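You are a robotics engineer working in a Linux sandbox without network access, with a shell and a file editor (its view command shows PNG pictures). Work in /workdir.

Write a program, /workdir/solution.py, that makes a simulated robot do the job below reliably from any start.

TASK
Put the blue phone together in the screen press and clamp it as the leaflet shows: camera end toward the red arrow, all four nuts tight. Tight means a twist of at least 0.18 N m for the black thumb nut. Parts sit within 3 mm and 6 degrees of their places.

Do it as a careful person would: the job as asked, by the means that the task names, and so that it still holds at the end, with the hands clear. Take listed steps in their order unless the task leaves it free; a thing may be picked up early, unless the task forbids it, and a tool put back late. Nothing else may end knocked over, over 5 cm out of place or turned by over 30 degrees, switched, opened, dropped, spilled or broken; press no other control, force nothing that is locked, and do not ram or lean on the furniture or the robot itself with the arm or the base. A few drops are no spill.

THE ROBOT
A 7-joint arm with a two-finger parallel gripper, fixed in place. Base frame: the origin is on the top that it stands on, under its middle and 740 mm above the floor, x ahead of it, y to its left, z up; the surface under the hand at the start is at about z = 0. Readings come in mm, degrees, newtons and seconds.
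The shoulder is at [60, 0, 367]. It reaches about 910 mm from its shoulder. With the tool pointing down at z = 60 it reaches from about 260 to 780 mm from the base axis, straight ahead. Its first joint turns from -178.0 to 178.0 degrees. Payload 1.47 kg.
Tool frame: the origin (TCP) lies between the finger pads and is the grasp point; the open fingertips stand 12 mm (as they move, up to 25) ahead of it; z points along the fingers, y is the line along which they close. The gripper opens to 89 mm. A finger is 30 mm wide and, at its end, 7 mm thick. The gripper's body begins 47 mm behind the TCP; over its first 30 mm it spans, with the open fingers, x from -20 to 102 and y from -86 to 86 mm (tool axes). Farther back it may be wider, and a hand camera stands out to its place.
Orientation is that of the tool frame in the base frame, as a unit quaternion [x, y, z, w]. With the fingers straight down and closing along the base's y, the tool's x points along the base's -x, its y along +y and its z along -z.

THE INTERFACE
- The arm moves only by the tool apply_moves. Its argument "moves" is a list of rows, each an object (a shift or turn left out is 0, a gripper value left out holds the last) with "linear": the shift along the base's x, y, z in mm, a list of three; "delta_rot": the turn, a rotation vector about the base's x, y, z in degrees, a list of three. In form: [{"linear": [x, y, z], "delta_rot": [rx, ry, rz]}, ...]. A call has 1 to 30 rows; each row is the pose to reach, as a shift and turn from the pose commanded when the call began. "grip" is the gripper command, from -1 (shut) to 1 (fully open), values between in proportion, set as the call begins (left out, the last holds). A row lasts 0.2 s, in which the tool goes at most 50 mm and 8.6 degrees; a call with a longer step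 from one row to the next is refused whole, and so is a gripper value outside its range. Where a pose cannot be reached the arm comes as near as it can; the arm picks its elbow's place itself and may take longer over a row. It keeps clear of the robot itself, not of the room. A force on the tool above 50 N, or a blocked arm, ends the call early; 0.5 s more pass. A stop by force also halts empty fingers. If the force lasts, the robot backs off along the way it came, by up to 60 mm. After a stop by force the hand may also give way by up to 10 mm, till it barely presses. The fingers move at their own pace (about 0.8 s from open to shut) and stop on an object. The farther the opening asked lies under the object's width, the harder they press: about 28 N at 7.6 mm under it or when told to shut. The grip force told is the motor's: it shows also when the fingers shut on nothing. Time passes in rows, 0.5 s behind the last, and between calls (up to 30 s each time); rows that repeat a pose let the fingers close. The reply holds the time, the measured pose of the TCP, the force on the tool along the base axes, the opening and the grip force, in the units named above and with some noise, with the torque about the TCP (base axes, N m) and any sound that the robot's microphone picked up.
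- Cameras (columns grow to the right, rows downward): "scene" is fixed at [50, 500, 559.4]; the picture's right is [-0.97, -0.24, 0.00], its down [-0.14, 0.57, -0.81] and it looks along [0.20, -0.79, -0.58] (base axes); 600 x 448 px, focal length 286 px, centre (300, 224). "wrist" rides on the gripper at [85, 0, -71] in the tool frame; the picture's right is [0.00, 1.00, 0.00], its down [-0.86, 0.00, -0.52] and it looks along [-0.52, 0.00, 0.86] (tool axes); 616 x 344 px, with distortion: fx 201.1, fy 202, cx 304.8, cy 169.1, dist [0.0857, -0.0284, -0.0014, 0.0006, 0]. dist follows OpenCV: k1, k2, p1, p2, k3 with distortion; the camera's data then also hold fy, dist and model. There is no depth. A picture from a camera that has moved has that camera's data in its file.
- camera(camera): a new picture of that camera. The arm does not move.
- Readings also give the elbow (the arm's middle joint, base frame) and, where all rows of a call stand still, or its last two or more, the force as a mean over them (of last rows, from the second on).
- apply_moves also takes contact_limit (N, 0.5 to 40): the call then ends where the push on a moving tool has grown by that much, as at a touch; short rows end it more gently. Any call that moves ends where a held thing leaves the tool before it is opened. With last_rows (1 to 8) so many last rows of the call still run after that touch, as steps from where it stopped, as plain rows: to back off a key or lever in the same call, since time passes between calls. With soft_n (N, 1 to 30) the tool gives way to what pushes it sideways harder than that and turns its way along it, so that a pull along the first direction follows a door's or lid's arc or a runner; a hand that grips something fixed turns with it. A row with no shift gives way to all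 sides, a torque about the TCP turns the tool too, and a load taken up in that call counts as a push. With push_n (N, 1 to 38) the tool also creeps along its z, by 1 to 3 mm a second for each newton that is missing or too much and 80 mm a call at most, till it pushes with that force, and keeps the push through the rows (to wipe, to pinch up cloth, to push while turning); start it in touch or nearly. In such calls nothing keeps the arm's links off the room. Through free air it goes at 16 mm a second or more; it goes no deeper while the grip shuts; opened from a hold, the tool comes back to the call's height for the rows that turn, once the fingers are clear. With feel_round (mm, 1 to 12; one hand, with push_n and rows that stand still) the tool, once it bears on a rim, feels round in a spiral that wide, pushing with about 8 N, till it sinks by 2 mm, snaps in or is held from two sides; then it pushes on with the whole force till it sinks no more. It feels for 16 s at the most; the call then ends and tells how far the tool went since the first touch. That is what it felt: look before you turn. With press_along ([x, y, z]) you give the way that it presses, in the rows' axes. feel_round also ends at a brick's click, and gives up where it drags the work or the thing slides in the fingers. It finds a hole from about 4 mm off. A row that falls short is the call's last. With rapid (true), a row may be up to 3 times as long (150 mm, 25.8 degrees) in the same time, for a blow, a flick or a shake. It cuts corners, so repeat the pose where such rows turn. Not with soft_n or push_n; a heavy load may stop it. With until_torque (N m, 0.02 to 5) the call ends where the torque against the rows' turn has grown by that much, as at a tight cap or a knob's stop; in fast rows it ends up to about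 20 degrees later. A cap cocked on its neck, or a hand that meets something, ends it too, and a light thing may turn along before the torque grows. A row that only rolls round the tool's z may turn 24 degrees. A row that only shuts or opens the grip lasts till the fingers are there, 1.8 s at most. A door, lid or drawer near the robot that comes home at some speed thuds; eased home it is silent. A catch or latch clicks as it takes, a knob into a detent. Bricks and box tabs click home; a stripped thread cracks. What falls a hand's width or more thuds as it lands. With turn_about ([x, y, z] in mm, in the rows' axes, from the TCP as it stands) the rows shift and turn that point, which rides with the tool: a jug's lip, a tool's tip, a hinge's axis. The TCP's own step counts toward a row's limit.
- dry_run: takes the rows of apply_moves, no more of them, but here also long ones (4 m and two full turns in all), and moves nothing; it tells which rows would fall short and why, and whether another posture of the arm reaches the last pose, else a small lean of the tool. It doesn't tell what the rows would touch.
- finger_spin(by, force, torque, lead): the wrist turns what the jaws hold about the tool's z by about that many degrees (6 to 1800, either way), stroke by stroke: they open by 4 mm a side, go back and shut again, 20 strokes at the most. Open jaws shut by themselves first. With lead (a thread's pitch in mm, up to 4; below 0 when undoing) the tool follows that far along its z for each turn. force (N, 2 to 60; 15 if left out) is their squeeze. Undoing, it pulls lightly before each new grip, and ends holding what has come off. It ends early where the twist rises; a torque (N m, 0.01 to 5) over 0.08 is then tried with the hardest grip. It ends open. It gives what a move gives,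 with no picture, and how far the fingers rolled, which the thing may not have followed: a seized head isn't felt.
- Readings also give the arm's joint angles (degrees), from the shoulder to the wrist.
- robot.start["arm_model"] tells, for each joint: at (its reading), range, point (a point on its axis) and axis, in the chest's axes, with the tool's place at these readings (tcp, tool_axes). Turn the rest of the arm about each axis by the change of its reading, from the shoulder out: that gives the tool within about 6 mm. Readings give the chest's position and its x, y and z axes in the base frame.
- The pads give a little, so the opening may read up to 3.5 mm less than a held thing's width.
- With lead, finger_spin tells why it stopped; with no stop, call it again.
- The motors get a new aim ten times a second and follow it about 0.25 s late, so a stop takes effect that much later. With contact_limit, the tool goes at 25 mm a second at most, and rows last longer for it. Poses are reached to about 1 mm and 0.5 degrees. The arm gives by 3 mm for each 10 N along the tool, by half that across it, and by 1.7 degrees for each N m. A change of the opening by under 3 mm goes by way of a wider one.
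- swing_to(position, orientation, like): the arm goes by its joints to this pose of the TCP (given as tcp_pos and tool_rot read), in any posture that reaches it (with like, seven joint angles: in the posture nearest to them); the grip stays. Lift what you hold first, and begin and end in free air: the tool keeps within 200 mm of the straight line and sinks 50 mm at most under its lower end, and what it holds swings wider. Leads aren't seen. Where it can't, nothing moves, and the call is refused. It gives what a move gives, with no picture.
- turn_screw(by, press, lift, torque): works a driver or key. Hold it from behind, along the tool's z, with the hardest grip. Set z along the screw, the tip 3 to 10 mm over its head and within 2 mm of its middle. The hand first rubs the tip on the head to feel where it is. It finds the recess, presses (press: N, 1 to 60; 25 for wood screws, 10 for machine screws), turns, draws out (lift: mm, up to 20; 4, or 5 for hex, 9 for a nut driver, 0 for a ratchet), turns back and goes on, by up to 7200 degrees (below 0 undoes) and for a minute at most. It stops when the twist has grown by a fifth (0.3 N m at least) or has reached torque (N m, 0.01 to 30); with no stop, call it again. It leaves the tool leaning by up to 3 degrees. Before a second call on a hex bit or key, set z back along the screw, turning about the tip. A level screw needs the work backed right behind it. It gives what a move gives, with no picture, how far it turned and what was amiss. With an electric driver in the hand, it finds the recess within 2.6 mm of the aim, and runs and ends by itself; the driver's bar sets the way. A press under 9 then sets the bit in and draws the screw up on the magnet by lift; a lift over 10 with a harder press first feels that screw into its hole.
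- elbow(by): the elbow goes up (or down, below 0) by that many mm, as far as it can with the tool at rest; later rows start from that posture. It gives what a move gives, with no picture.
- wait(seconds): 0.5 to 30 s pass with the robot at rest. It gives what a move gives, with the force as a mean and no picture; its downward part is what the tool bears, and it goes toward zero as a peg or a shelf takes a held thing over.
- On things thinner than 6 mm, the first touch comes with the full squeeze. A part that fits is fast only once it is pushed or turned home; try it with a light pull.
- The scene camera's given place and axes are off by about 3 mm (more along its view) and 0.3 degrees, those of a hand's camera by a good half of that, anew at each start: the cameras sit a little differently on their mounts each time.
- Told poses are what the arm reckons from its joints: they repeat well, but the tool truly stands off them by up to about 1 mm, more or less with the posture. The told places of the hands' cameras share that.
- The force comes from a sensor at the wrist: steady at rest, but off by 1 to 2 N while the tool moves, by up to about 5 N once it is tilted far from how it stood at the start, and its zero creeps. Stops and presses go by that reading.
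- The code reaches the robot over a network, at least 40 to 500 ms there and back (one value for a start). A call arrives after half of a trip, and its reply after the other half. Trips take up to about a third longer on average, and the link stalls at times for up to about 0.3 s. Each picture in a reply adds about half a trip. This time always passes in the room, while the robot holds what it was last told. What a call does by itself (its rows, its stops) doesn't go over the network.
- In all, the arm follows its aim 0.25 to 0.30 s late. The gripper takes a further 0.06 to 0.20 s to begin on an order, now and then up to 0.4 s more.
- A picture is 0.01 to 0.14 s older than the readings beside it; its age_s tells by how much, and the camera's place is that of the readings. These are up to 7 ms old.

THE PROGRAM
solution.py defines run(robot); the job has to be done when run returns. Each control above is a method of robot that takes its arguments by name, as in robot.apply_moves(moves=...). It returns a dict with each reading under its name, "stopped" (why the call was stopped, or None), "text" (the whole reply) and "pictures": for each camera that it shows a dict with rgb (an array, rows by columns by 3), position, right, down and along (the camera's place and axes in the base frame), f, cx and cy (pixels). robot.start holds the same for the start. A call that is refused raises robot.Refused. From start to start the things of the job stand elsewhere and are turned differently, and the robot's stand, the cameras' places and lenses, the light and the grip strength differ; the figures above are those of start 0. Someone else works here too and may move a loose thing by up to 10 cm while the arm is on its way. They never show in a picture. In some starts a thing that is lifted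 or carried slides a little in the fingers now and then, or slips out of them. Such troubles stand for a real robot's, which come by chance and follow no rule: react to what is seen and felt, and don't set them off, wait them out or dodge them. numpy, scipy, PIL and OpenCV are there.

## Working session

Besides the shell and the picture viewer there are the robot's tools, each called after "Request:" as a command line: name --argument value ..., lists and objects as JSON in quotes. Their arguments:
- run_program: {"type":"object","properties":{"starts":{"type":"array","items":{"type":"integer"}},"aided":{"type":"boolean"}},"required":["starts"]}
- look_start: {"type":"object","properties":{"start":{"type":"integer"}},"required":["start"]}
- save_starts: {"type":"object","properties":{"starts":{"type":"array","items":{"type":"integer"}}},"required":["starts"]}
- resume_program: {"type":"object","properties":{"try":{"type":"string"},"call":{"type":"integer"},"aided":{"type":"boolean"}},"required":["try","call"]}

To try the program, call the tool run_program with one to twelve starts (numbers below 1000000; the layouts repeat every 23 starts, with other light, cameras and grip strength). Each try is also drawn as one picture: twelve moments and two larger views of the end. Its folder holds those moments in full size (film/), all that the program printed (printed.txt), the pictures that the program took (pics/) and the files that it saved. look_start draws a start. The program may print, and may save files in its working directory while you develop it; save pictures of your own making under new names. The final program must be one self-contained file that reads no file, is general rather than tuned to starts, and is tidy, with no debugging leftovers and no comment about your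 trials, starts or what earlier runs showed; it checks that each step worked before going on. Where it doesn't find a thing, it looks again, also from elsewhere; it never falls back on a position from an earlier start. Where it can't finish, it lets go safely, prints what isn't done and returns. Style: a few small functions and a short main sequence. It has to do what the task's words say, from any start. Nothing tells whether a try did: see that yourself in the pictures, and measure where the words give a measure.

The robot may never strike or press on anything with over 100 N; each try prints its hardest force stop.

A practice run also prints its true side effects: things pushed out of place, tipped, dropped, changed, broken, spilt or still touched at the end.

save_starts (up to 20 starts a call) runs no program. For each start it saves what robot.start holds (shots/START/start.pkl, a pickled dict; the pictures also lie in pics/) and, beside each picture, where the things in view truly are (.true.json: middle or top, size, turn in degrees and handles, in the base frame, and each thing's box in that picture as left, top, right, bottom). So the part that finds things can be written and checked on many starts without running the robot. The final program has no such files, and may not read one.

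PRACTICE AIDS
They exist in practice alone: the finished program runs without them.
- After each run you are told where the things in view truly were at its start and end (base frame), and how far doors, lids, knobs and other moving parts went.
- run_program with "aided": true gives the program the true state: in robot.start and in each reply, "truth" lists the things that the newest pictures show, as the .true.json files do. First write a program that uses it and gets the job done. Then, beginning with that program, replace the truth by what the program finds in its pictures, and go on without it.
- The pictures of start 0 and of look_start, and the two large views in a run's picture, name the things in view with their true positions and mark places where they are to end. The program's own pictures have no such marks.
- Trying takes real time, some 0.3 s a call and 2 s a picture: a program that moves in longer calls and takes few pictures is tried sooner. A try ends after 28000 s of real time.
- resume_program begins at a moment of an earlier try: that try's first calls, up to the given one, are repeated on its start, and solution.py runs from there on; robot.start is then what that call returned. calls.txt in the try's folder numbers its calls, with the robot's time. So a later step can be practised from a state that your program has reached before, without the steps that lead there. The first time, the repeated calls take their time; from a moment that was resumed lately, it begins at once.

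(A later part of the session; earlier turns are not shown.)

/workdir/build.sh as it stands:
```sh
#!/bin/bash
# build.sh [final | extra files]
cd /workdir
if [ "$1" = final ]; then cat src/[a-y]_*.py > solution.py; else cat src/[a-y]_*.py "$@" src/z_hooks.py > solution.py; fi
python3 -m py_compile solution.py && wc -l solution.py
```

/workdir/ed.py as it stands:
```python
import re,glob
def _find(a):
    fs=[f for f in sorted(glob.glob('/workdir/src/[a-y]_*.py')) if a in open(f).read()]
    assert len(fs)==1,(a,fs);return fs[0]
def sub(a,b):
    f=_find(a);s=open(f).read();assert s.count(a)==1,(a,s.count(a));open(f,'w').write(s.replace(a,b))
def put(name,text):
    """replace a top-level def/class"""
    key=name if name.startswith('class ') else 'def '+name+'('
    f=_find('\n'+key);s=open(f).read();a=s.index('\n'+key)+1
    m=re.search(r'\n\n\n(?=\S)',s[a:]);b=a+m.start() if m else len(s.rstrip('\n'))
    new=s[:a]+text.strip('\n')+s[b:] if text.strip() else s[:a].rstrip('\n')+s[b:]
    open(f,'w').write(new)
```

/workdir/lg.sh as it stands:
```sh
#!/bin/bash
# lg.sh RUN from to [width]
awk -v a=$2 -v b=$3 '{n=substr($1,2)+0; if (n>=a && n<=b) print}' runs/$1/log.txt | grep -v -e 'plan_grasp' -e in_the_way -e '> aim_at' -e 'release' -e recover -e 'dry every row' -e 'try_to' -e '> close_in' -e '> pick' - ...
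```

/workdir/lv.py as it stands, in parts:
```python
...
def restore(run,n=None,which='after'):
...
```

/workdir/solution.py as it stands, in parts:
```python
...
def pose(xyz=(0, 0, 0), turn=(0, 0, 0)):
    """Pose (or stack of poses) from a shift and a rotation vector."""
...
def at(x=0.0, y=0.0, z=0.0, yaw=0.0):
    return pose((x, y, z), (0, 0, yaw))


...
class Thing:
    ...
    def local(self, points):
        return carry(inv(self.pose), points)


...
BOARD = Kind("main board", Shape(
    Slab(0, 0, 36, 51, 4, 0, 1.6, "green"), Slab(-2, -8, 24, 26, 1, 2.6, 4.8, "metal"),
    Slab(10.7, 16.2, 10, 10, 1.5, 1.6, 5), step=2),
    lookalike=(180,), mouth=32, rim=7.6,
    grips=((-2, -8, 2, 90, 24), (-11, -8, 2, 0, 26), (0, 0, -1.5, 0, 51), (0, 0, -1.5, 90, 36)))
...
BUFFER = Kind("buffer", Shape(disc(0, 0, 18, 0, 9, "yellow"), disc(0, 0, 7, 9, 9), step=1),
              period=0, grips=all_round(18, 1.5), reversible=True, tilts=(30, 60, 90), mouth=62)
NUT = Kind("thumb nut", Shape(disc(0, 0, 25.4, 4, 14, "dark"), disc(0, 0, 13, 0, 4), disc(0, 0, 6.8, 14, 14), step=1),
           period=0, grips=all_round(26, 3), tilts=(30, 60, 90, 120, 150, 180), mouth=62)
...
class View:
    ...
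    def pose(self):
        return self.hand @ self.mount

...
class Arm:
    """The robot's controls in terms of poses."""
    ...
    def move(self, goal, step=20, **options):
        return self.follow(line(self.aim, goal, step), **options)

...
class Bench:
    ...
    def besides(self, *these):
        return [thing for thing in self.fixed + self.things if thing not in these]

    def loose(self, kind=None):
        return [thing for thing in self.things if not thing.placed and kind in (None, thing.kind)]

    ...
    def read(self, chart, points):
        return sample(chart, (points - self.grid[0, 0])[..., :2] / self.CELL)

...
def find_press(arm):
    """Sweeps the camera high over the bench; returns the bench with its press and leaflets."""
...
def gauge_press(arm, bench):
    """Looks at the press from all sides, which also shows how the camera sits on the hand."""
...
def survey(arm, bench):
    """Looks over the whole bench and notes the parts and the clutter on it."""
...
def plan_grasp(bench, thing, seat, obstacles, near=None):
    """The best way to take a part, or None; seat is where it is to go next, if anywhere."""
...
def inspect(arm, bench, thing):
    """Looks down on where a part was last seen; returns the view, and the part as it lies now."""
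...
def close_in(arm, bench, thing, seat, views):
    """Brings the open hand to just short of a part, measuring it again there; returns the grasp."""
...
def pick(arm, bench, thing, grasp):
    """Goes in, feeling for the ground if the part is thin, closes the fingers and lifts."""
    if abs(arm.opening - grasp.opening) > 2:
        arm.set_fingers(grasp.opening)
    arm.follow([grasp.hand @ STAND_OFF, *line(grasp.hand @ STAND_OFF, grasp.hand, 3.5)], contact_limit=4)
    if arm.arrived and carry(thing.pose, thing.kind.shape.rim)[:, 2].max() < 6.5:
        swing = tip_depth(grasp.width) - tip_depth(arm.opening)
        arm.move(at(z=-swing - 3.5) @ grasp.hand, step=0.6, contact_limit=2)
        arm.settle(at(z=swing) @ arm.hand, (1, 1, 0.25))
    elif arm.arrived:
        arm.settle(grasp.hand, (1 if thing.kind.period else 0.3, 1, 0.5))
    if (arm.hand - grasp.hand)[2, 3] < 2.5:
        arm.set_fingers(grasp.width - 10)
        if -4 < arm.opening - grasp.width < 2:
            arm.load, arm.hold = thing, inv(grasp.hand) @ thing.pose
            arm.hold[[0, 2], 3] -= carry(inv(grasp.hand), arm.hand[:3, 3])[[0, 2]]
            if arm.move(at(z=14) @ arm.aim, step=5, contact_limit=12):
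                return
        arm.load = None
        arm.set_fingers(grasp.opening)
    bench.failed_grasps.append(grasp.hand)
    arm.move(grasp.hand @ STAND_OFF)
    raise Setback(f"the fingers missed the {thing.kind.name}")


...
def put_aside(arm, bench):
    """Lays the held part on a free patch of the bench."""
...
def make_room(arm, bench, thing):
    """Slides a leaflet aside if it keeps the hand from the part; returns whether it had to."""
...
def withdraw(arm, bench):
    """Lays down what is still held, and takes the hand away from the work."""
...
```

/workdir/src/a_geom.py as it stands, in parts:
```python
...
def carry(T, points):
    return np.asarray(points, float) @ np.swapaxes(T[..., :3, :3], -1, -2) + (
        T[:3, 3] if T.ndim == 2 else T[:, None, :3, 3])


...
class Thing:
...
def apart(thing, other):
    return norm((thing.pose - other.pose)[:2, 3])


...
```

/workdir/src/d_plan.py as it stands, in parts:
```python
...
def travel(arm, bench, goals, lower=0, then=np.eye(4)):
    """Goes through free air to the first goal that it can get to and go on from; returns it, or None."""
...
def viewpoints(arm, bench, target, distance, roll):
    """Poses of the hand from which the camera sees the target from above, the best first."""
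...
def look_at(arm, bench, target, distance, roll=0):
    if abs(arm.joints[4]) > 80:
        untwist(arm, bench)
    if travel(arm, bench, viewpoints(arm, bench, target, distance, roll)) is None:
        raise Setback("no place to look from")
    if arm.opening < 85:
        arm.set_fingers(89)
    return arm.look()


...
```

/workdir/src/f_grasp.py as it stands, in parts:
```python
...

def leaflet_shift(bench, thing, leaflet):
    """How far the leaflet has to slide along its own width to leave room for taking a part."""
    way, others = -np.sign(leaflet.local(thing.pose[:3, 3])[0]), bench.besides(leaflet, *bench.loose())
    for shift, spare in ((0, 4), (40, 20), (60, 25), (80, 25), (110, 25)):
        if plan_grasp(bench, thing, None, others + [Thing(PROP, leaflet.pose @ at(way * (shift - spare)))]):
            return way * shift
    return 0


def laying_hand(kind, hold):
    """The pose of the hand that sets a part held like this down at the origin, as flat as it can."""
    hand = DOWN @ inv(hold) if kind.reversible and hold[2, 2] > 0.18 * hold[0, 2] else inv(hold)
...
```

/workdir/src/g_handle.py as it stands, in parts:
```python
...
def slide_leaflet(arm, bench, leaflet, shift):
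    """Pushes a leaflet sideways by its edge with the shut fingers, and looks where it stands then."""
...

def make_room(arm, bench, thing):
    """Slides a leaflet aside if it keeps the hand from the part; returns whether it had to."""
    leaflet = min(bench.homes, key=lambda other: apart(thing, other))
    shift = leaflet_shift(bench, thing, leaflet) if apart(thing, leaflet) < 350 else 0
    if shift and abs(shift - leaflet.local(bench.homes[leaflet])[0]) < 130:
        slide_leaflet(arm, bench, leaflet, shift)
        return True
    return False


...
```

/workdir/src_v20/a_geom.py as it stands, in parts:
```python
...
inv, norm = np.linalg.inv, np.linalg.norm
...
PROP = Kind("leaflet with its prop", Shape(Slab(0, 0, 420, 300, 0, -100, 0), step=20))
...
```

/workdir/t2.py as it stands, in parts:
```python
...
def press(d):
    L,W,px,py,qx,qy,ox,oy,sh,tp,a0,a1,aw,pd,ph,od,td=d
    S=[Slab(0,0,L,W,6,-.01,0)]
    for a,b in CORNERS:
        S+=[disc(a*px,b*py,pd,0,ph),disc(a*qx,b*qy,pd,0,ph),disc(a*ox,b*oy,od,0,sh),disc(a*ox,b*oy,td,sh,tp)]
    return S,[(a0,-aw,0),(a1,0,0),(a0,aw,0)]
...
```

View /workdir/tmp/a.png

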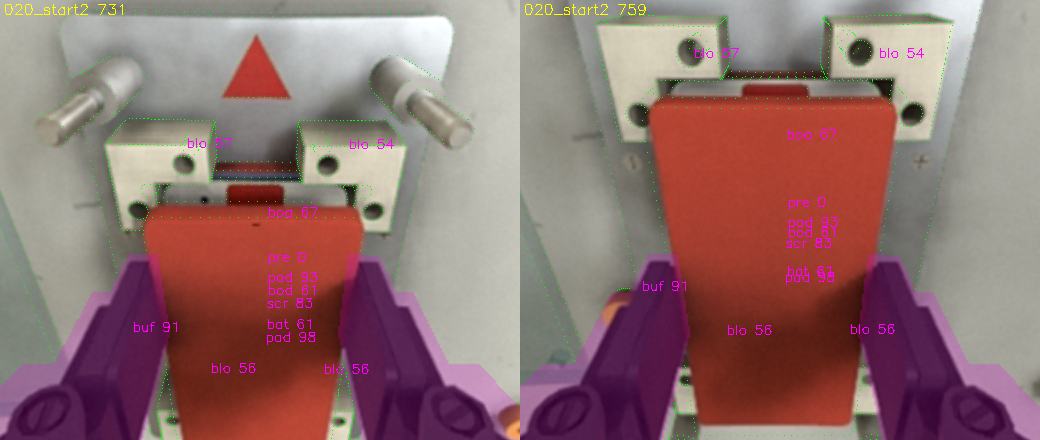

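```bash
cd /workdir && python3 - <<'E'
from ed import *
sub('''            if arm.move(at(z=14) @ arm.aim, step=5, contact_limit=12):
''','''            if any(arm.move(lifted, step=5, contact_limit=12) for lifted in [at(z=14) @ arm.aim] * 2):
''')
E
cat > x_hard.py <<'E'


def run(robot):
    arm = Arm(robot)
    bench = find_press(arm)
    gauge_press(arm, bench)
    survey(arm, bench)
    def hard(t):
        g = plan_grasp(bench, t, None, bench.besides(t))
        return g.cost if g else 99
    for kind in (BOARD, BUFFER, NUT):
        c = sorted(bench.loose(kind), key=sureness_of)[-4 if kind is not BOARD else -1:]
        if not c: print('none', kind.name); continue
        thing = max(c, key=hard); print(kind.name, bench.press.local(thing.pose[:3, 3]).round(), 'cost %.1f' % hard(thing))
        if hard(thing) < 7: continue
        for k in range(4):
            try:
                view, thing = inspect(arm, bench, thing)
                if make_room(arm, bench, thing):
                    view, thing = inspect(arm, bench, thing)
                pick(arm, bench, thing, close_in(arm, bench, thing, None, [view]))
                put_aside(arm, bench)
                inspect(arm, bench, thing)
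                print('  ok after', k); break
            except Setback: pass
    withdraw(arm, bench)
E
./build.sh x_hard.py
cat > undef.py <<'E'
import symtable,builtins
s=open('solution.py').read();t=symtable.symtable(s,'s','exec');G={x.get_name() for x in t.get_symbols() if x.is_assigned() or x.is_imported() or x.is_namespace()};used=set()
def walk(u):
    for x in u.get_symbols():
        if x.is_referenced() and (x.is_global() or u is t):
            used.add(x.get_name())
            if x.get_name() not in G and not hasattr(builtins,x.get_name()): print('undefined',u.get_name(),x.get_name())
    for c in u.get_children(): walk(c)
walk(t);print('unused',G-used)
E
python3 undef.py
```

```text
1829 solution.py
unused set()
```

Request:
run_program --starts '[2,5,7,11]' --aided true

```text
start 2: the program ran to its end; ended at 363 s after 244 calls; force stops 0; side effects: none; picture: runs/022_start2/film.png
truly, at the start (base frame, mm): cream corner block middle [356.0, -102.0, 11.0], turned 59.0 degrees; cream corner block middle [384.0, -240.0, 11.0], turned 83.0 degrees; cream corner block middle [418.0, -61.0, 11.0], turned 108.0 degrees; cream corner block middle [482.0, -129.0, 11.0], turned -129.0 degrees; red press pad middle [225.0, -246.0, 4.0], turned -5.0 degrees; red press pad middle [236.0, -113.0, 4.0], turned -5.0 degrees; blue phone body middle [231.0, -573.0, 4.0], turned 89.0 degrees; small main board middle [346.0, -661.0, 9.0], turned -89.0 degrees; slim black battery middle [310.0, -573.0, 11.0], turned -75.0 degrees; white touch screen middle [195.0, -655.0, 10.0], turned 1.0 degrees; clear press plate middle [338.0, -414.0, 16.0], turned -88.0 degrees; yellow buffer middle [257.0, -361.0, 5.0], turned -106.0 degrees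; yellow buffer middle [339.0, -210.0, 5.0], turned -4.0 degrees; yellow buffer middle [50.0, -311.0, 5.0], turned -8.0 degrees; yellow buffer middle [414.0, -123.0, 5.0], turned 32.0 degrees; black thumb nut middle [42.0, -489.0, 7.0], turned -96.0 degrees
truly, at the end (base frame, mm): cream corner block middle [356.0, -102.0, 11.0], turned 59.0 degrees; cream corner block middle [384.0, -240.0, 11.0], turned 83.0 degrees; cream corner block middle [418.0, -61.0, 11.0], turned 108.0 degrees; cream corner block middle [482.0, -129.0, 11.0], turned -129.0 degrees; red press pad middle [225.0, -246.0, 4.0], turned -5.0 degrees; red press pad middle [236.0, -113.0, 4.0], turned -5.0 degrees; blue phone body middle [231.0, -573.0, 4.0], turned 89.0 degrees; small main board middle [49.0, -391.0, 3.0], turned -6.0 degrees; slim black battery middle [310.0, -573.0, 11.0], turned -75.0 degrees; white touch screen middle [195.0, -655.0, 10.0], turned 1.0 degrees; clear press plate middle [338.0, -414.0, 16.0], turned -88.0 degrees; yellow buffer middle [257.0, -361.0, 5.0], turned -106.0 degrees; yellow buffer middle [339.0, -210.0, 5.0], turned -4.0 degrees; yellow buffer middle [50.0, -311.0, 5.0], turned -8.0 degrees; yellow buffer middle [414.0, -123.0, 5.0], turned 32.0 degrees; black thumb nut middle [42.0, -489.0, 7.0], turned -96.0 degrees
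main board [254. 156.  -0.] cost 12.9
  ok after 0
buffer [-44.  67.  -0.] cost 6.1
thumb nut [256. 315.  -0.] cost 99.0
  ok after 0
calls 244 pics 48 cpu 109 wall 429

start 5: the program ran to its end; ended at 312 s after 185 calls; force stops 0; side effects: none; picture: runs/022_start5/film.png
truly, at the start (base frame, mm): cream corner block middle [351.0, 157.0, 11.0], turned -79.0 degrees; cream corner block middle [391.0, -220.0, 11.0], turned -43.0 degrees; cream corner block middle [408.0, 212.0, 11.0], turned 110.0 degrees; cream corner block middle [464.0, 289.0, 11.0], turned -97.0 degrees; red press pad middle [342.0, -89.0, 4.0], turned 67.0 degrees; red press pad middle [400.0, 99.0, 4.0], turned 47.0 degrees; blue phone body middle [477.0, -425.0, 4.0], turned -58.0 degrees; small main board middle [779.0, -222.0, 10.0], turned -37.0 degrees; slim black battery middle [656.0, -199.0, 2.0], turned -59.0 degrees; white touch screen middle [545.0, -391.0, 6.0], turned 28.0 degrees; clear press plate middle [587.0, -40.0, 16.0], turned -48.0 degrees; yellow buffer middle [474.0, 49.0, 5.0], turned -133.0 degrees; yellow buffer middle [230.0, -64.0, 5.0], turned 174.0 degrees; yellow buffer middle [515.0, 101.0, 5.0], turned 71.0 degrees; yellow buffer middle [498.0, 148.0, 5.0], turned 107.0 degrees; black thumb nut middle [747.0, -126.0, 7.0], turned -62.0 degrees
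truly, at the end (base frame, mm): cream corner block middle [351.0, 157.0, 11.0], turned -79.0 degrees; cream corner block middle [391.0, -220.0, 11.0], turned -43.0 degrees; cream corner block middle [408.0, 212.0, 11.0], turned 110.0 degrees; cream corner block middle [464.0, 289.0, 11.0], turned -97.0 degrees; red press pad middle [342.0, -89.0, 4.0], turned 67.0 degrees; red press pad middle [400.0, 99.0, 4.0], turned 47.0 degrees; blue phone body middle [477.0, -425.0, 4.0], turned -58.0 degrees; small main board middle [347.0, -343.0, 3.0], turned -110.0 degrees; slim black battery middle [656.0, -199.0, 2.0], turned -59.0 degrees; white touch screen middle [545.0, -391.0, 6.0], turned 28.0 degrees; clear press plate middle [587.0, -40.0, 16.0], turned -48.0 degrees; yellow buffer middle [474.0, 49.0, 5.0], turned -133.0 degrees; yellow buffer middle [230.0, -64.0, 5.0], turned 174.0 degrees; yellow buffer middle [515.0, 101.0, 5.0], turned 71.0 degrees; yellow buffer middle [498.0, 148.0, 5.0], turned 107.0 degrees; black thumb nut middle [747.0, -126.0, 7.0], turned -62.0 degrees
main board [251. 153.  -0.] cost 13.4
  ok after 0
buffer [-247. -122.    0.] cost 5.7
thumb nut [286. 227.  -0.] cost 8.6
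  ok after 0
calls 185 pics 45 cpu 101 wall 353

start 7: the program ran to its end; ended at 470 s after 208 calls; force stops 0; side effects: none; picture: runs/022_start7/film.png
truly, at the start (base frame, mm): cream corner block middle [354.0, 164.0, 11.0], turned 130.0 degrees; cream corner block middle [336.0, 115.0, 11.0], turned 130.0 degrees; cream corner block middle [400.0, 145.0, 11.0], turned 40.0 degrees; cream corner block middle [370.0, 313.0, 11.0], turned -67.0 degrees; red press pad middle [266.0, -158.0, 4.0], turned -153.0 degrees; red press pad middle [263.0, 6.0, 4.0], turned 60.0 degrees; blue phone body middle [569.0, -197.0, 4.0], turned -141.0 degrees; small main board middle [714.0, -176.0, 8.0], turned -25.0 degrees; slim black battery middle [630.0, -95.0, 11.0], turned -47.0 degrees; white touch screen middle [599.0, -260.0, 10.0], turned 45.0 degrees; clear press plate middle [527.0, 18.0, 16.0], turned -45.0 degrees; yellow buffer middle [600.0, 55.0, 5.0], turned 119.0 degrees; yellow buffer middle [479.0, -191.0, 5.0], turned 178.0 degrees; yellow buffer middle [253.0, 216.0, 5.0], turned 32.0 degrees; yellow buffer middle [368.0, 45.0, 5.0], turned 39.0 degrees; black thumb nut middle [667.0, -30.0, 7.0], turned -38.0 degrees
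truly, at the end (base frame, mm): cream corner block middle [354.0, 164.0, 11.0], turned 130.0 degrees; cream corner block middle [336.0, 115.0, 11.0], turned 130.0 degrees; cream corner block middle [400.0, 145.0, 11.0], turned 40.0 degrees; cream corner block middle [370.0, 313.0, 11.0], turned -67.0 degrees; red press pad middle [266.0, -158.0, 4.0], turned -153.0 degrees; red press pad middle [263.0, 6.0, 4.0], turned 60.0 degrees; blue phone body middle [569.0, -197.0, 4.0], turned -141.0 degrees; small main board middle [469.0, -309.0, 3.0], turned -106.0 degrees; slim black battery middle [630.0, -95.0, 11.0], turned -47.0 degrees; white touch screen middle [599.0, -260.0, 10.0], turned 45.0 degrees; clear press plate middle [527.0, 18.0, 16.0], turned -45.0 degrees; yellow buffer middle [479.0, -191.0, 5.0], turned 178.0 degrees; yellow buffer middle [253.0, 216.0, 5.0], turned 32.0 degrees; yellow buffer middle [368.0, 45.0, 5.0], turned 39.0 degrees; black thumb nut middle [667.0, -30.0, 7.0], turned -38.0 degrees; black thumb nut middle [754.0, -104.0, 7.0], turned 73.0 degrees
main board [273. 140.   0.] cost 9.3
  ok after 0
buffer [119. -37.  -0.] cost 5.3
thumb nut [261. 357.   0.] cost 99.0
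[182] the thumb nut has moved
[186] the thumb nut is not where it seemed to be
calls 208 pics 51 cpu 105 wall 434

start 11: the program ran to its end; ended at 455 s after 234 calls; force stops 0; side effects: none; picture: runs/022_start11/film.png
truly, at the start (base frame, mm): cream corner block middle [356.0, -68.0, 11.0], turned -139.0 degrees; cream corner block middle [428.0, -185.0, 11.0], turned -86.0 degrees; cream corner block middle [528.0, -96.0, 11.0], turned 120.0 degrees; cream corner block middle [91.0, -209.0, 11.0], turned -121.0 degrees; red press pad middle [268.0, -189.0, 4.0], turned -10.0 degrees; red press pad middle [243.0, -72.0, 4.0], turned 19.0 degrees; blue phone body middle [82.0, -484.0, 4.0], turned -162.0 degrees; small main board middle [426.0, -602.0, 3.0], turned -78.0 degrees; slim black battery middle [261.0, -518.0, 2.0], turned -79.0 degrees; white touch screen middle [240.0, -606.0, 10.0], turned -2.0 degrees; clear press plate middle [397.0, -354.0, 16.0], turned -88.0 degrees; yellow buffer middle [149.0, -380.0, 5.0], turned 36.0 degrees; yellow buffer middle [315.0, 17.0, 5.0], turned 91.0 degrees; yellow buffer middle [383.0, -126.0, 5.0], turned -124.0 degrees; yellow buffer middle [361.0, -184.0, 5.0], turned 13.0 degrees; black thumb nut middle [458.0, -488.0, 7.0], turned -88.0 degrees
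truly, at the end (base frame, mm): cream corner block middle [356.0, -68.0, 11.0], turned -139.0 degrees; cream corner block middle [428.0, -185.0, 11.0], turned -86.0 degrees; cream corner block middle [530.0, -46.0, 11.0], turned 111.0 degrees; cream corner block middle [91.0, -209.0, 11.0], turned -121.0 degrees; red press pad middle [268.0, -189.0, 4.0], turned -10.0 degrees; red press pad middle [243.0, -72.0, 4.0], turned 19.0 degrees; blue phone body middle [82.0, -484.0, 4.0], turned -162.0 degrees; small main board middle [426.0, -602.0, 3.0], turned -78.0 degrees; slim black battery middle [261.0, -518.0, 2.0], turned -79.0 degrees; white touch screen middle [240.0, -606.0, 10.0], turned -2.0 degrees; clear press plate middle [397.0, -354.0, 16.0], turned -88.0 degrees; yellow buffer middle [149.0, -380.0, 5.0], turned 36.0 degrees; yellow buffer middle [469.0, -9.0, 5.0], turned 103.0 degrees; yellow buffer middle [383.0, -126.0, 5.0], turned -124.0 degrees; yellow buffer middle [361.0, -184.0, 5.0], turned 13.0 degrees; black thumb nut middle [458.0, -488.0, 7.0], turned -88.0 degrees
main board [247. 186.  -0.] cost 5.1
buffer [-372.   75.    0.] cost 15.4
[133] the fingers missed the buffer
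  ok after 1
thumb nut [247. 376.  -0.] cost 99.0
  ok after 2
calls 234 pics 53 cpu 126 wall 457
```

```bash
cd /workdir && ./lg.sh 022_start7 160 208 175;  ./lg.sh 022_start11 150 234 175 | grep -e leaflet -e '!' -e touch; ./lg.sh 022_start2 150 244 175 | grep -e leaflet -e '!' -e touch; SC=0.9 C=3 W=after python3 lv.py 022_start7 164 172 176 182 186 199
```

```text
[160] mv 16 {'cl': 10} 363.2 [776.8,13.9,136.6] F [1.1,0.9,0.0] op 0.0 22.7 j57 14 20 
[161] mv 3 {} 364.8 [792.8,-1.8,136.3] F [0.7,1.0,0.5] op 0.0 22.4 j57 13 20 
[162] mv 4 {} 366.7 [768.0,-26.4,185.3] F [0.5,1.0,0.1] op 0.0 22.4 j57 15 18 
[164] mv 16 {} 371.9 [361.8,74.2,298.0] F [0.3,0.6,0.2] op 0.0 22.6 j57 27 -14 
[165] elbow 0 {'by': 200} 373.6 [362.5,74.2,298.6] F [0.4,1.2,0.3] op 0.0 22.8 j57 4 3 
[167] look (430.0,84.9,379.2 y-82.8 t159.9)
[169] mv 11 {} 381.1 [611.5,-5.0,296.8] F [0.6,1.2,0.0] op 88.8 0.1 j57 -5 10 
[170] look (675.2,-11.4,380.8 y-96.6 t163.0)
[172] mv 13 {} 386.4 [410.6,221.8,297.1] F [0.6,0.8,0.4] op 88.8 0.2 j57 8 -5 
[173] look (465.5,255.5,380.8 y-58.5 t162.7)
[173] < slide_leaflet None prop(619.9,176.5,131.4 y-45.1 t60.3)s0.00
[175] mv 19 {} 393.9 [789.4,-53.9,158.1] F [0.6,0.9,-0.2] op 88.8 0.1 j57 1 -40 
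[176] mv 3 {'cl': 6} 397.8 [801.2,-47.8,110.7] F [0.7,0.6,0.4] op 88.8 0.1 j57 1 -40 
[177] look (853.7,-15.4,196.4 y-58.4 t164.5)
[177] < inspect [ nut(859.4,-12.5,-0.1 y0.0 t0.0)s0.91] nut(858.3,-12.4,-0.1 y-0.0 t0.0)s0.69
[178] mv 3 {'grip': -0.15} 402.7 [801.1,-47.9,110.3] F [0.5,1.2,0.1] op 38.0 0.0 j57 1 -40 
[180] mv 7 {} 405.8 [835.9,-19.1,142.3] F [0.7,1.1,0.0] op 38.0 0.0 j57 4 -22 
[181] mv 5 {'cl': 6} 410.0 [835.3,-19.2,62.3] F [0.4,1.0,0.0] op 38.0 0.1 j57 4 -24 
[182] look (882.2,-7.0,156.2 y-74.7 t173.0)
[182] ! close_in Setback('the thumb nut has moved')
[184] mv 10 {} 414.8 [808.0,-48.6,86.9] F [0.5,0.8,0.2] op 38.0 0.1 j57 3 -38 
[186] look (868.8,-25.6,169.7 y-61.7 t161.7)
[186] ! inspect Setback('the thumb nut is not where it seemed to be')
[186] > slide_leaflet prop(619.9,176.5,131.4 y-45.1 t60.3)s0.00 41.07 
[187] mv 3 {'grip': -1.0} 422.2 [807.8,-48.4,86.5] F [0.4,0.8,0.0] op 0.0 19.0 j57 3 -38 
[189] mv 28 {} 430.3 [409.2,314.9,204.2] F [0.8,1.2,0.1] op 0.0 19.0 j57 42 47 
[190] mv 5 {'cl': 6} 434.7 [441.6,348.1,138.6] F [0.8,0.9,0.4] op 0.0 19.3 j57 45 36 
[191] elbow 0 {'by': 200} 436.5 [441.5,347.9,138.8] F [0.4,0.9,0.1] op 0.0 18.4 j57 23 61 
[192] mv 16 {'cl': 10} 440.8 [486.3,303.5,139.1] F [-0.5,1.4,0.4] op 0.0 21.7 j57 12 60 
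[193] mv 3 {} 442.5 [470.7,318.3,139.0] F [0.5,0.9,0.1] op 0.0 19.2 j57 16 61 
[194] mv 4 {} 444.4 [445.6,293.1,188.5] F [0.7,1.0,0.3] op 0.0 18.9 j57 9 69 
[196] mv 17 {} 449.6 [507.4,230.5,298.8] F [0.6,1.1,-0.1] op 0.0 19.3 j57 2 -4 
[198] look (563.9,262.6,381.7 y-60.4 t162.2)
[200] mv 12 {} 457.2 [399.2,-21.7,297.3] F [0.9,1.1,-0.2] op 88.8 0.0 j57 31 -27 
[201] elbow 0 {'by': 200} 458.7 [399.4,-21.5,297.4] F [0.8,1.2,-0.1] op 88.8 0.0 j57 17 -16 
[202] look (462.8,-21.6,381.8 y-90.2 t163.4)
[204] mv 12 {} 463.7 [690.8,43.9,297.5] F [0.7,0.7,-0.1] op 88.8 0.1 j57 -14 7 
[205] look (754.2,50.7,381.6 y-84.2 t163.1)
[205] < slide_leaflet None prop(647.3,146.3,131.0 y-44.8 t60.6)s0.00
[207] mv 14 {} 469.2 [361.5,-88.2,238.1] F [0.8,1.1,-0.1] op 88.8 0.1 j57 21 -37 
[208] look (427.2,-86.1,320.7 y-86.7 t161.8)
[208] end nut(197.6,202.1,-0.0 y0.0 t0.0)s0.49 (-358.3,43.0,-0.1 y44.9 t0.0) False
[208] end buffer(253.0,215.7,0.1 y-0.0 t0.0)s0.85 (-328.6,91.8,0.0 y44.9 t0.0) False
[208] end block(370.2,312.3,0.5 y-68.2 t0.0)s0.81 (-313.8,242.9,0.4 y-23.3 t0.0) False
[208] end block(335.9,114.4,-0.0 y130.1 t0.0)s0.77 (-198.4,78.5,-0.1 y175.0 t0.0) False
[208] end block(354.6,163.9,-0.0 y129.7 t0.0)s0.80 (-220.1,126.7,-0.1 y174.6 t0.0) False
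[208] end block(399.9,145.0,-0.0 y39.9 t0.0)s0.81 (-174.7,145.3,-0.0 y84.8 t0.0) False
[208] end pad(263.2,5.8,-0.1 y60.6 t0.0)s0.96 (-173.2,-49.8,-0.1 y105.5 t0.0) False
[208] end buffer(367.8,45.5,0.0 y0.0 t0.0)s0.89 (-127.2,52.2,-0.0 y44.9 t0.0) False
[208] end plate(527.2,18.0,0.0 y135.2 t0.0)s0.84 (5.1,145.2,0.0 y-179.9 t0.0) False
[208] end nut(559.9,228.1,0.0 y-0.0 t0.0)s0.49 (-119.9,317.1,0.0 y44.9 t0.0) False
[208] end buffer(600.1,55.7,0.0 y0.0 t0.0)s0.90 (30.2,223.4,0.0 y44.9 t0.0) False
[208] end nut(667.0,-29.6,-0.0 y-0.0 t0.0)s0.90 (137.8,210.2,-0.0 y44.9 t0.0) False
[208] end pad(266.1,-158.9,-0.1 y27.5 t0.0)s0.95 (-54.9,-164.4,-0.2 y72.4 t0.0) False
[208] end screen(599.3,-258.8,7.3 y45.2 t0.8)s0.90 (251.6,0.0,7.3 y90.1 t0.8) False
[208] end body(569.8,-196.4,0.1 y-141.0 t0.0)s0.67 (186.7,23.4,0.1 y-96.1 t0.0) False
[208] end battery(628.1,-92.1,3.1 y-46.5 t1.7)s0.73 (154.4,138.4,3.2 y-1.6 t1.6) False
[208] end board(469.4,-308.8,-0.2 y-105.9 t0.0)s0.80 (194.9,-127.1,-0.2 y-61.0 t0.0) False
[208] end buffer(479.3,-191.2,-0.0 y-0.0 t0.0)s0.94 (118.9,-36.8,-0.0 y44.9 t0.0) False
[208] end nut(822.5,-77.4,-0.1 y-0.0 t0.0)s0.72 (281.7,286.1,-0.1 y44.9 t0.0) False
[208] end nut(754.0,-104.1,-0.1 y-0.0 t0.0)s0.83 (252.0,218.8,-0.0 y44.9 t0.0) False
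[208] end nut(858.1,73.2,-0.2 y-0.0 t0.0)s0.57 (200.6,417.9,-0.1 y44.9 t0.0) False
[159] mv 11 {'cl': 3} 295.7 [465.8,-10.2,29.7] F [0.2,-0.4,-0.5] op 17.5 27.1 j57 121 -141 row 11: touch
[168] ! inspect Setback('no place to look from')
[168] ! inspect Setback('no place to look from')
[172] > leaflet_shift nut(617.4,-600.3,-0.1 y0.0 t0.0)s0.61 prop(564.5,-354.0,130.8 y-89.7 t60.0)s0.00 
[172] < leaflet_shift -80.00 nut(617.4,-600.3,-0.1 y0.0 t0.0)s0.61 prop(564.5,-354.0,130.8 y-89.7 t60.0)s0.00
[172] > slide_leaflet prop(564.5,-354.0,130.8 y-89.7 t60.0)s0.00 -80.00 
[188] < slide_leaflet None prop(564.5,-273.3,132.0 y-90.4 t60.1)s0.00
[204] mv 11 {'cl': 3} 401.9 [127.2,-591.7,31.2] F [0.3,-1.5,0.3] op 25.8 24.9 j57 25 44 row 11: touch
[211] > slide_leaflet prop(564.5,-273.3,132.0 y-90.4 t60.1)s0.00 80.79 
[231] < slide_leaflet None prop(562.6,-354.3,130.5 y-89.7 t60.5)s0.00
[155] > leaflet_shift board(345.8,-660.7,4.7 y-88.7 t13.4)s0.83 prop(514.9,-403.5,131.1 y-89.6 t60.0)s0.00 
[155] < leaflet_shift -0.00 board(345.8,-660.7,4.7 y-88.7 t13.4)s0.83 prop(514.9,-403.5,131.1 y-89.6 t60.0)s0.00
[167] mv 11 {'cl': 3} 222.4 [49.6,-392.7,28.9] F [0.1,-0.4,0.6] op 35.9 24.6 j57 -5 7 row 10: touch
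[176] > leaflet_shift nut(504.4,-662.3,-0.1 y0.0 t0.0)s0.84 prop(514.9,-403.5,131.1 y-89.6 t60.0)s0.00 
[176] < leaflet_shift -40.00 nut(504.4,-662.3,-0.1 y0.0 t0.0)s0.84 prop(514.9,-403.5,131.1 y-89.6 t60.0)s0.00
[176] > slide_leaflet prop(514.9,-403.5,131.1 y-89.6 t60.0)s0.00 -40.00 
[193] < slide_leaflet None prop(514.3,-361.6,132.3 y-90.4 t60.1)s0.00
[213] mv 11 {'cl': 3} 318.4 [123.3,-560.6,29.6] F [-0.2,-0.3,1.0] op 25.6 25.5 j57 -5 -30 row 11: touch
[219] > slide_leaflet prop(514.3,-361.6,132.3 y-90.4 t60.1)s0.00 41.89 
[240] < slide_leaflet None prop(515.8,-402.6,133.2 y-90.0 t60.0)s0.00
```

View /workdir/tmp/a.png

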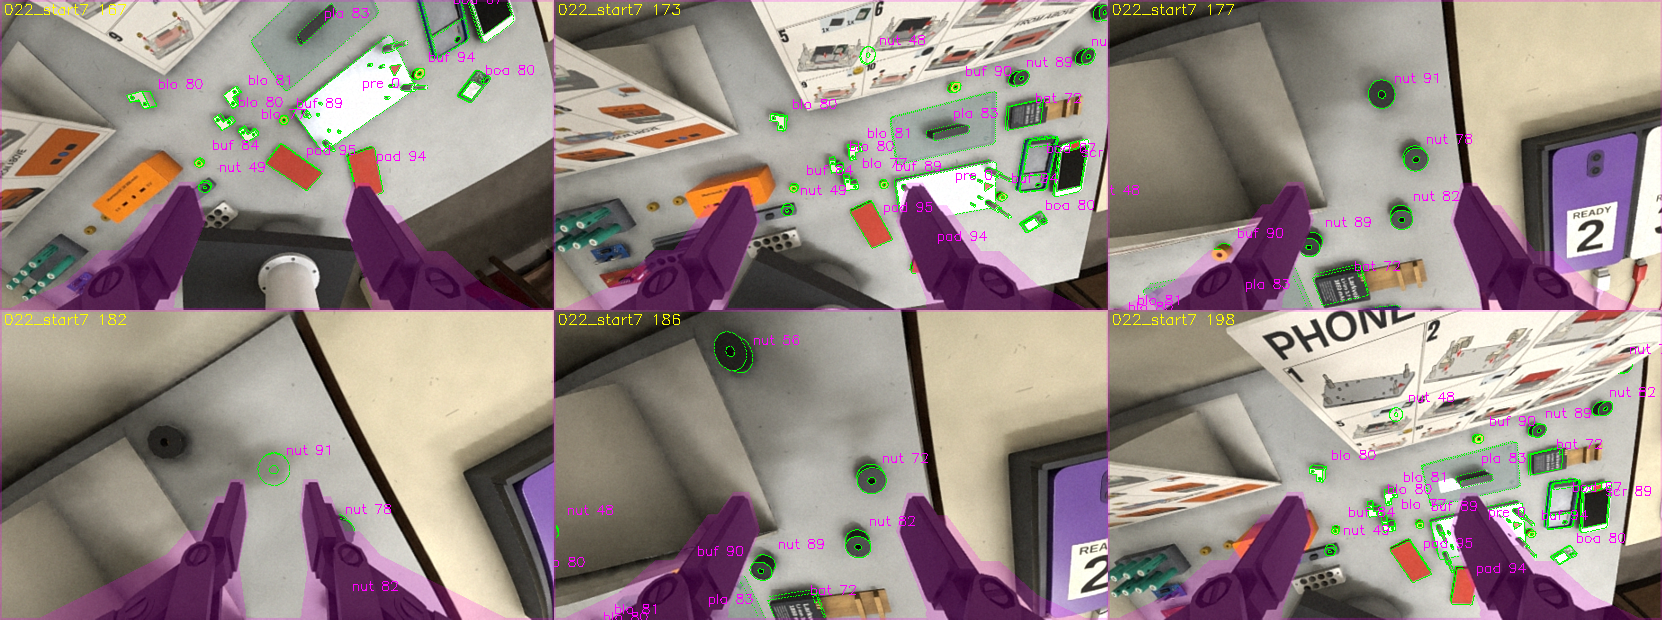

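```bash
cd /workdir && python3 - <<'E'
from ed import *
put('leaflet_shift','''
def leaflet_shift(bench, thing, leaflet):
    """How far the leaflet has to slide along its own width to leave room for taking a part."""
    way, others = -np.sign(leaflet.local(thing.pose[:3, 3])[0]), bench.besides(leaflet, *bench.loose())
    most = 115 + way * leaflet.local(bench.homes[leaflet])[0]
    for shift, spare in ((0, 4), (40, 20), (60, 25), (80, 25), (most, 5)):
        moved = Thing(PROP, leaflet.pose @ at(way * (shift - spare)))
        if shift <= most and plan_grasp(bench, thing, None, others + [moved]):
            return way * shift
    return 0
''')
put('make_room','''
def make_room(arm, bench, thing):
    """Slides a leaflet aside if it keeps the hand from the part; returns whether it had to."""
    leaflet = min(bench.homes, key=lambda other: apart(thing, other))
    shift = leaflet_shift(bench, thing, leaflet) if apart(thing, leaflet) < 400 else 0
    if abs(shift) > 10:
        slide_leaflet(arm, bench, leaflet, shift)
    return abs(shift) > 10
''')
sub('''    if travel(arm, bench, viewpoints(arm, bench, target, distance, roll)) is None:
''','''    places = (hand for farther in (0, 30, 90) for hand in viewpoints(arm, bench, target, distance + farther, roll))
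    if travel(arm, bench, places) is None:
''')
E
./build.sh && python3 undef.py && python3 - <<'E'
from lv import *
a,b,m=restore('022_start7',186);t=min(b.things,key=lambda t:norm(t.pose[:2,3]-(858,73)));lf=min(b.homes,key=lambda l:apart(l,t));b.homes[lf]=carry(lf.pose,(41,0,0))
print(leaflet_shift(b,t,lf))
a,b,m=restore('022_start11',165);t=min(b.things,key=lambda t:norm(t.pose[:2,3]-(617,-600)))
print([[len(viewpoints(a,b,t.pose[:3,3],145+f,0)) for f in (0,30,90)] for k in range(4)])
E
```

```text
1805 solution.py
unused set()
0
[[0, 1, 2], [0, 1, 4], [0, 1, 3], [0, 1, 3]]
```

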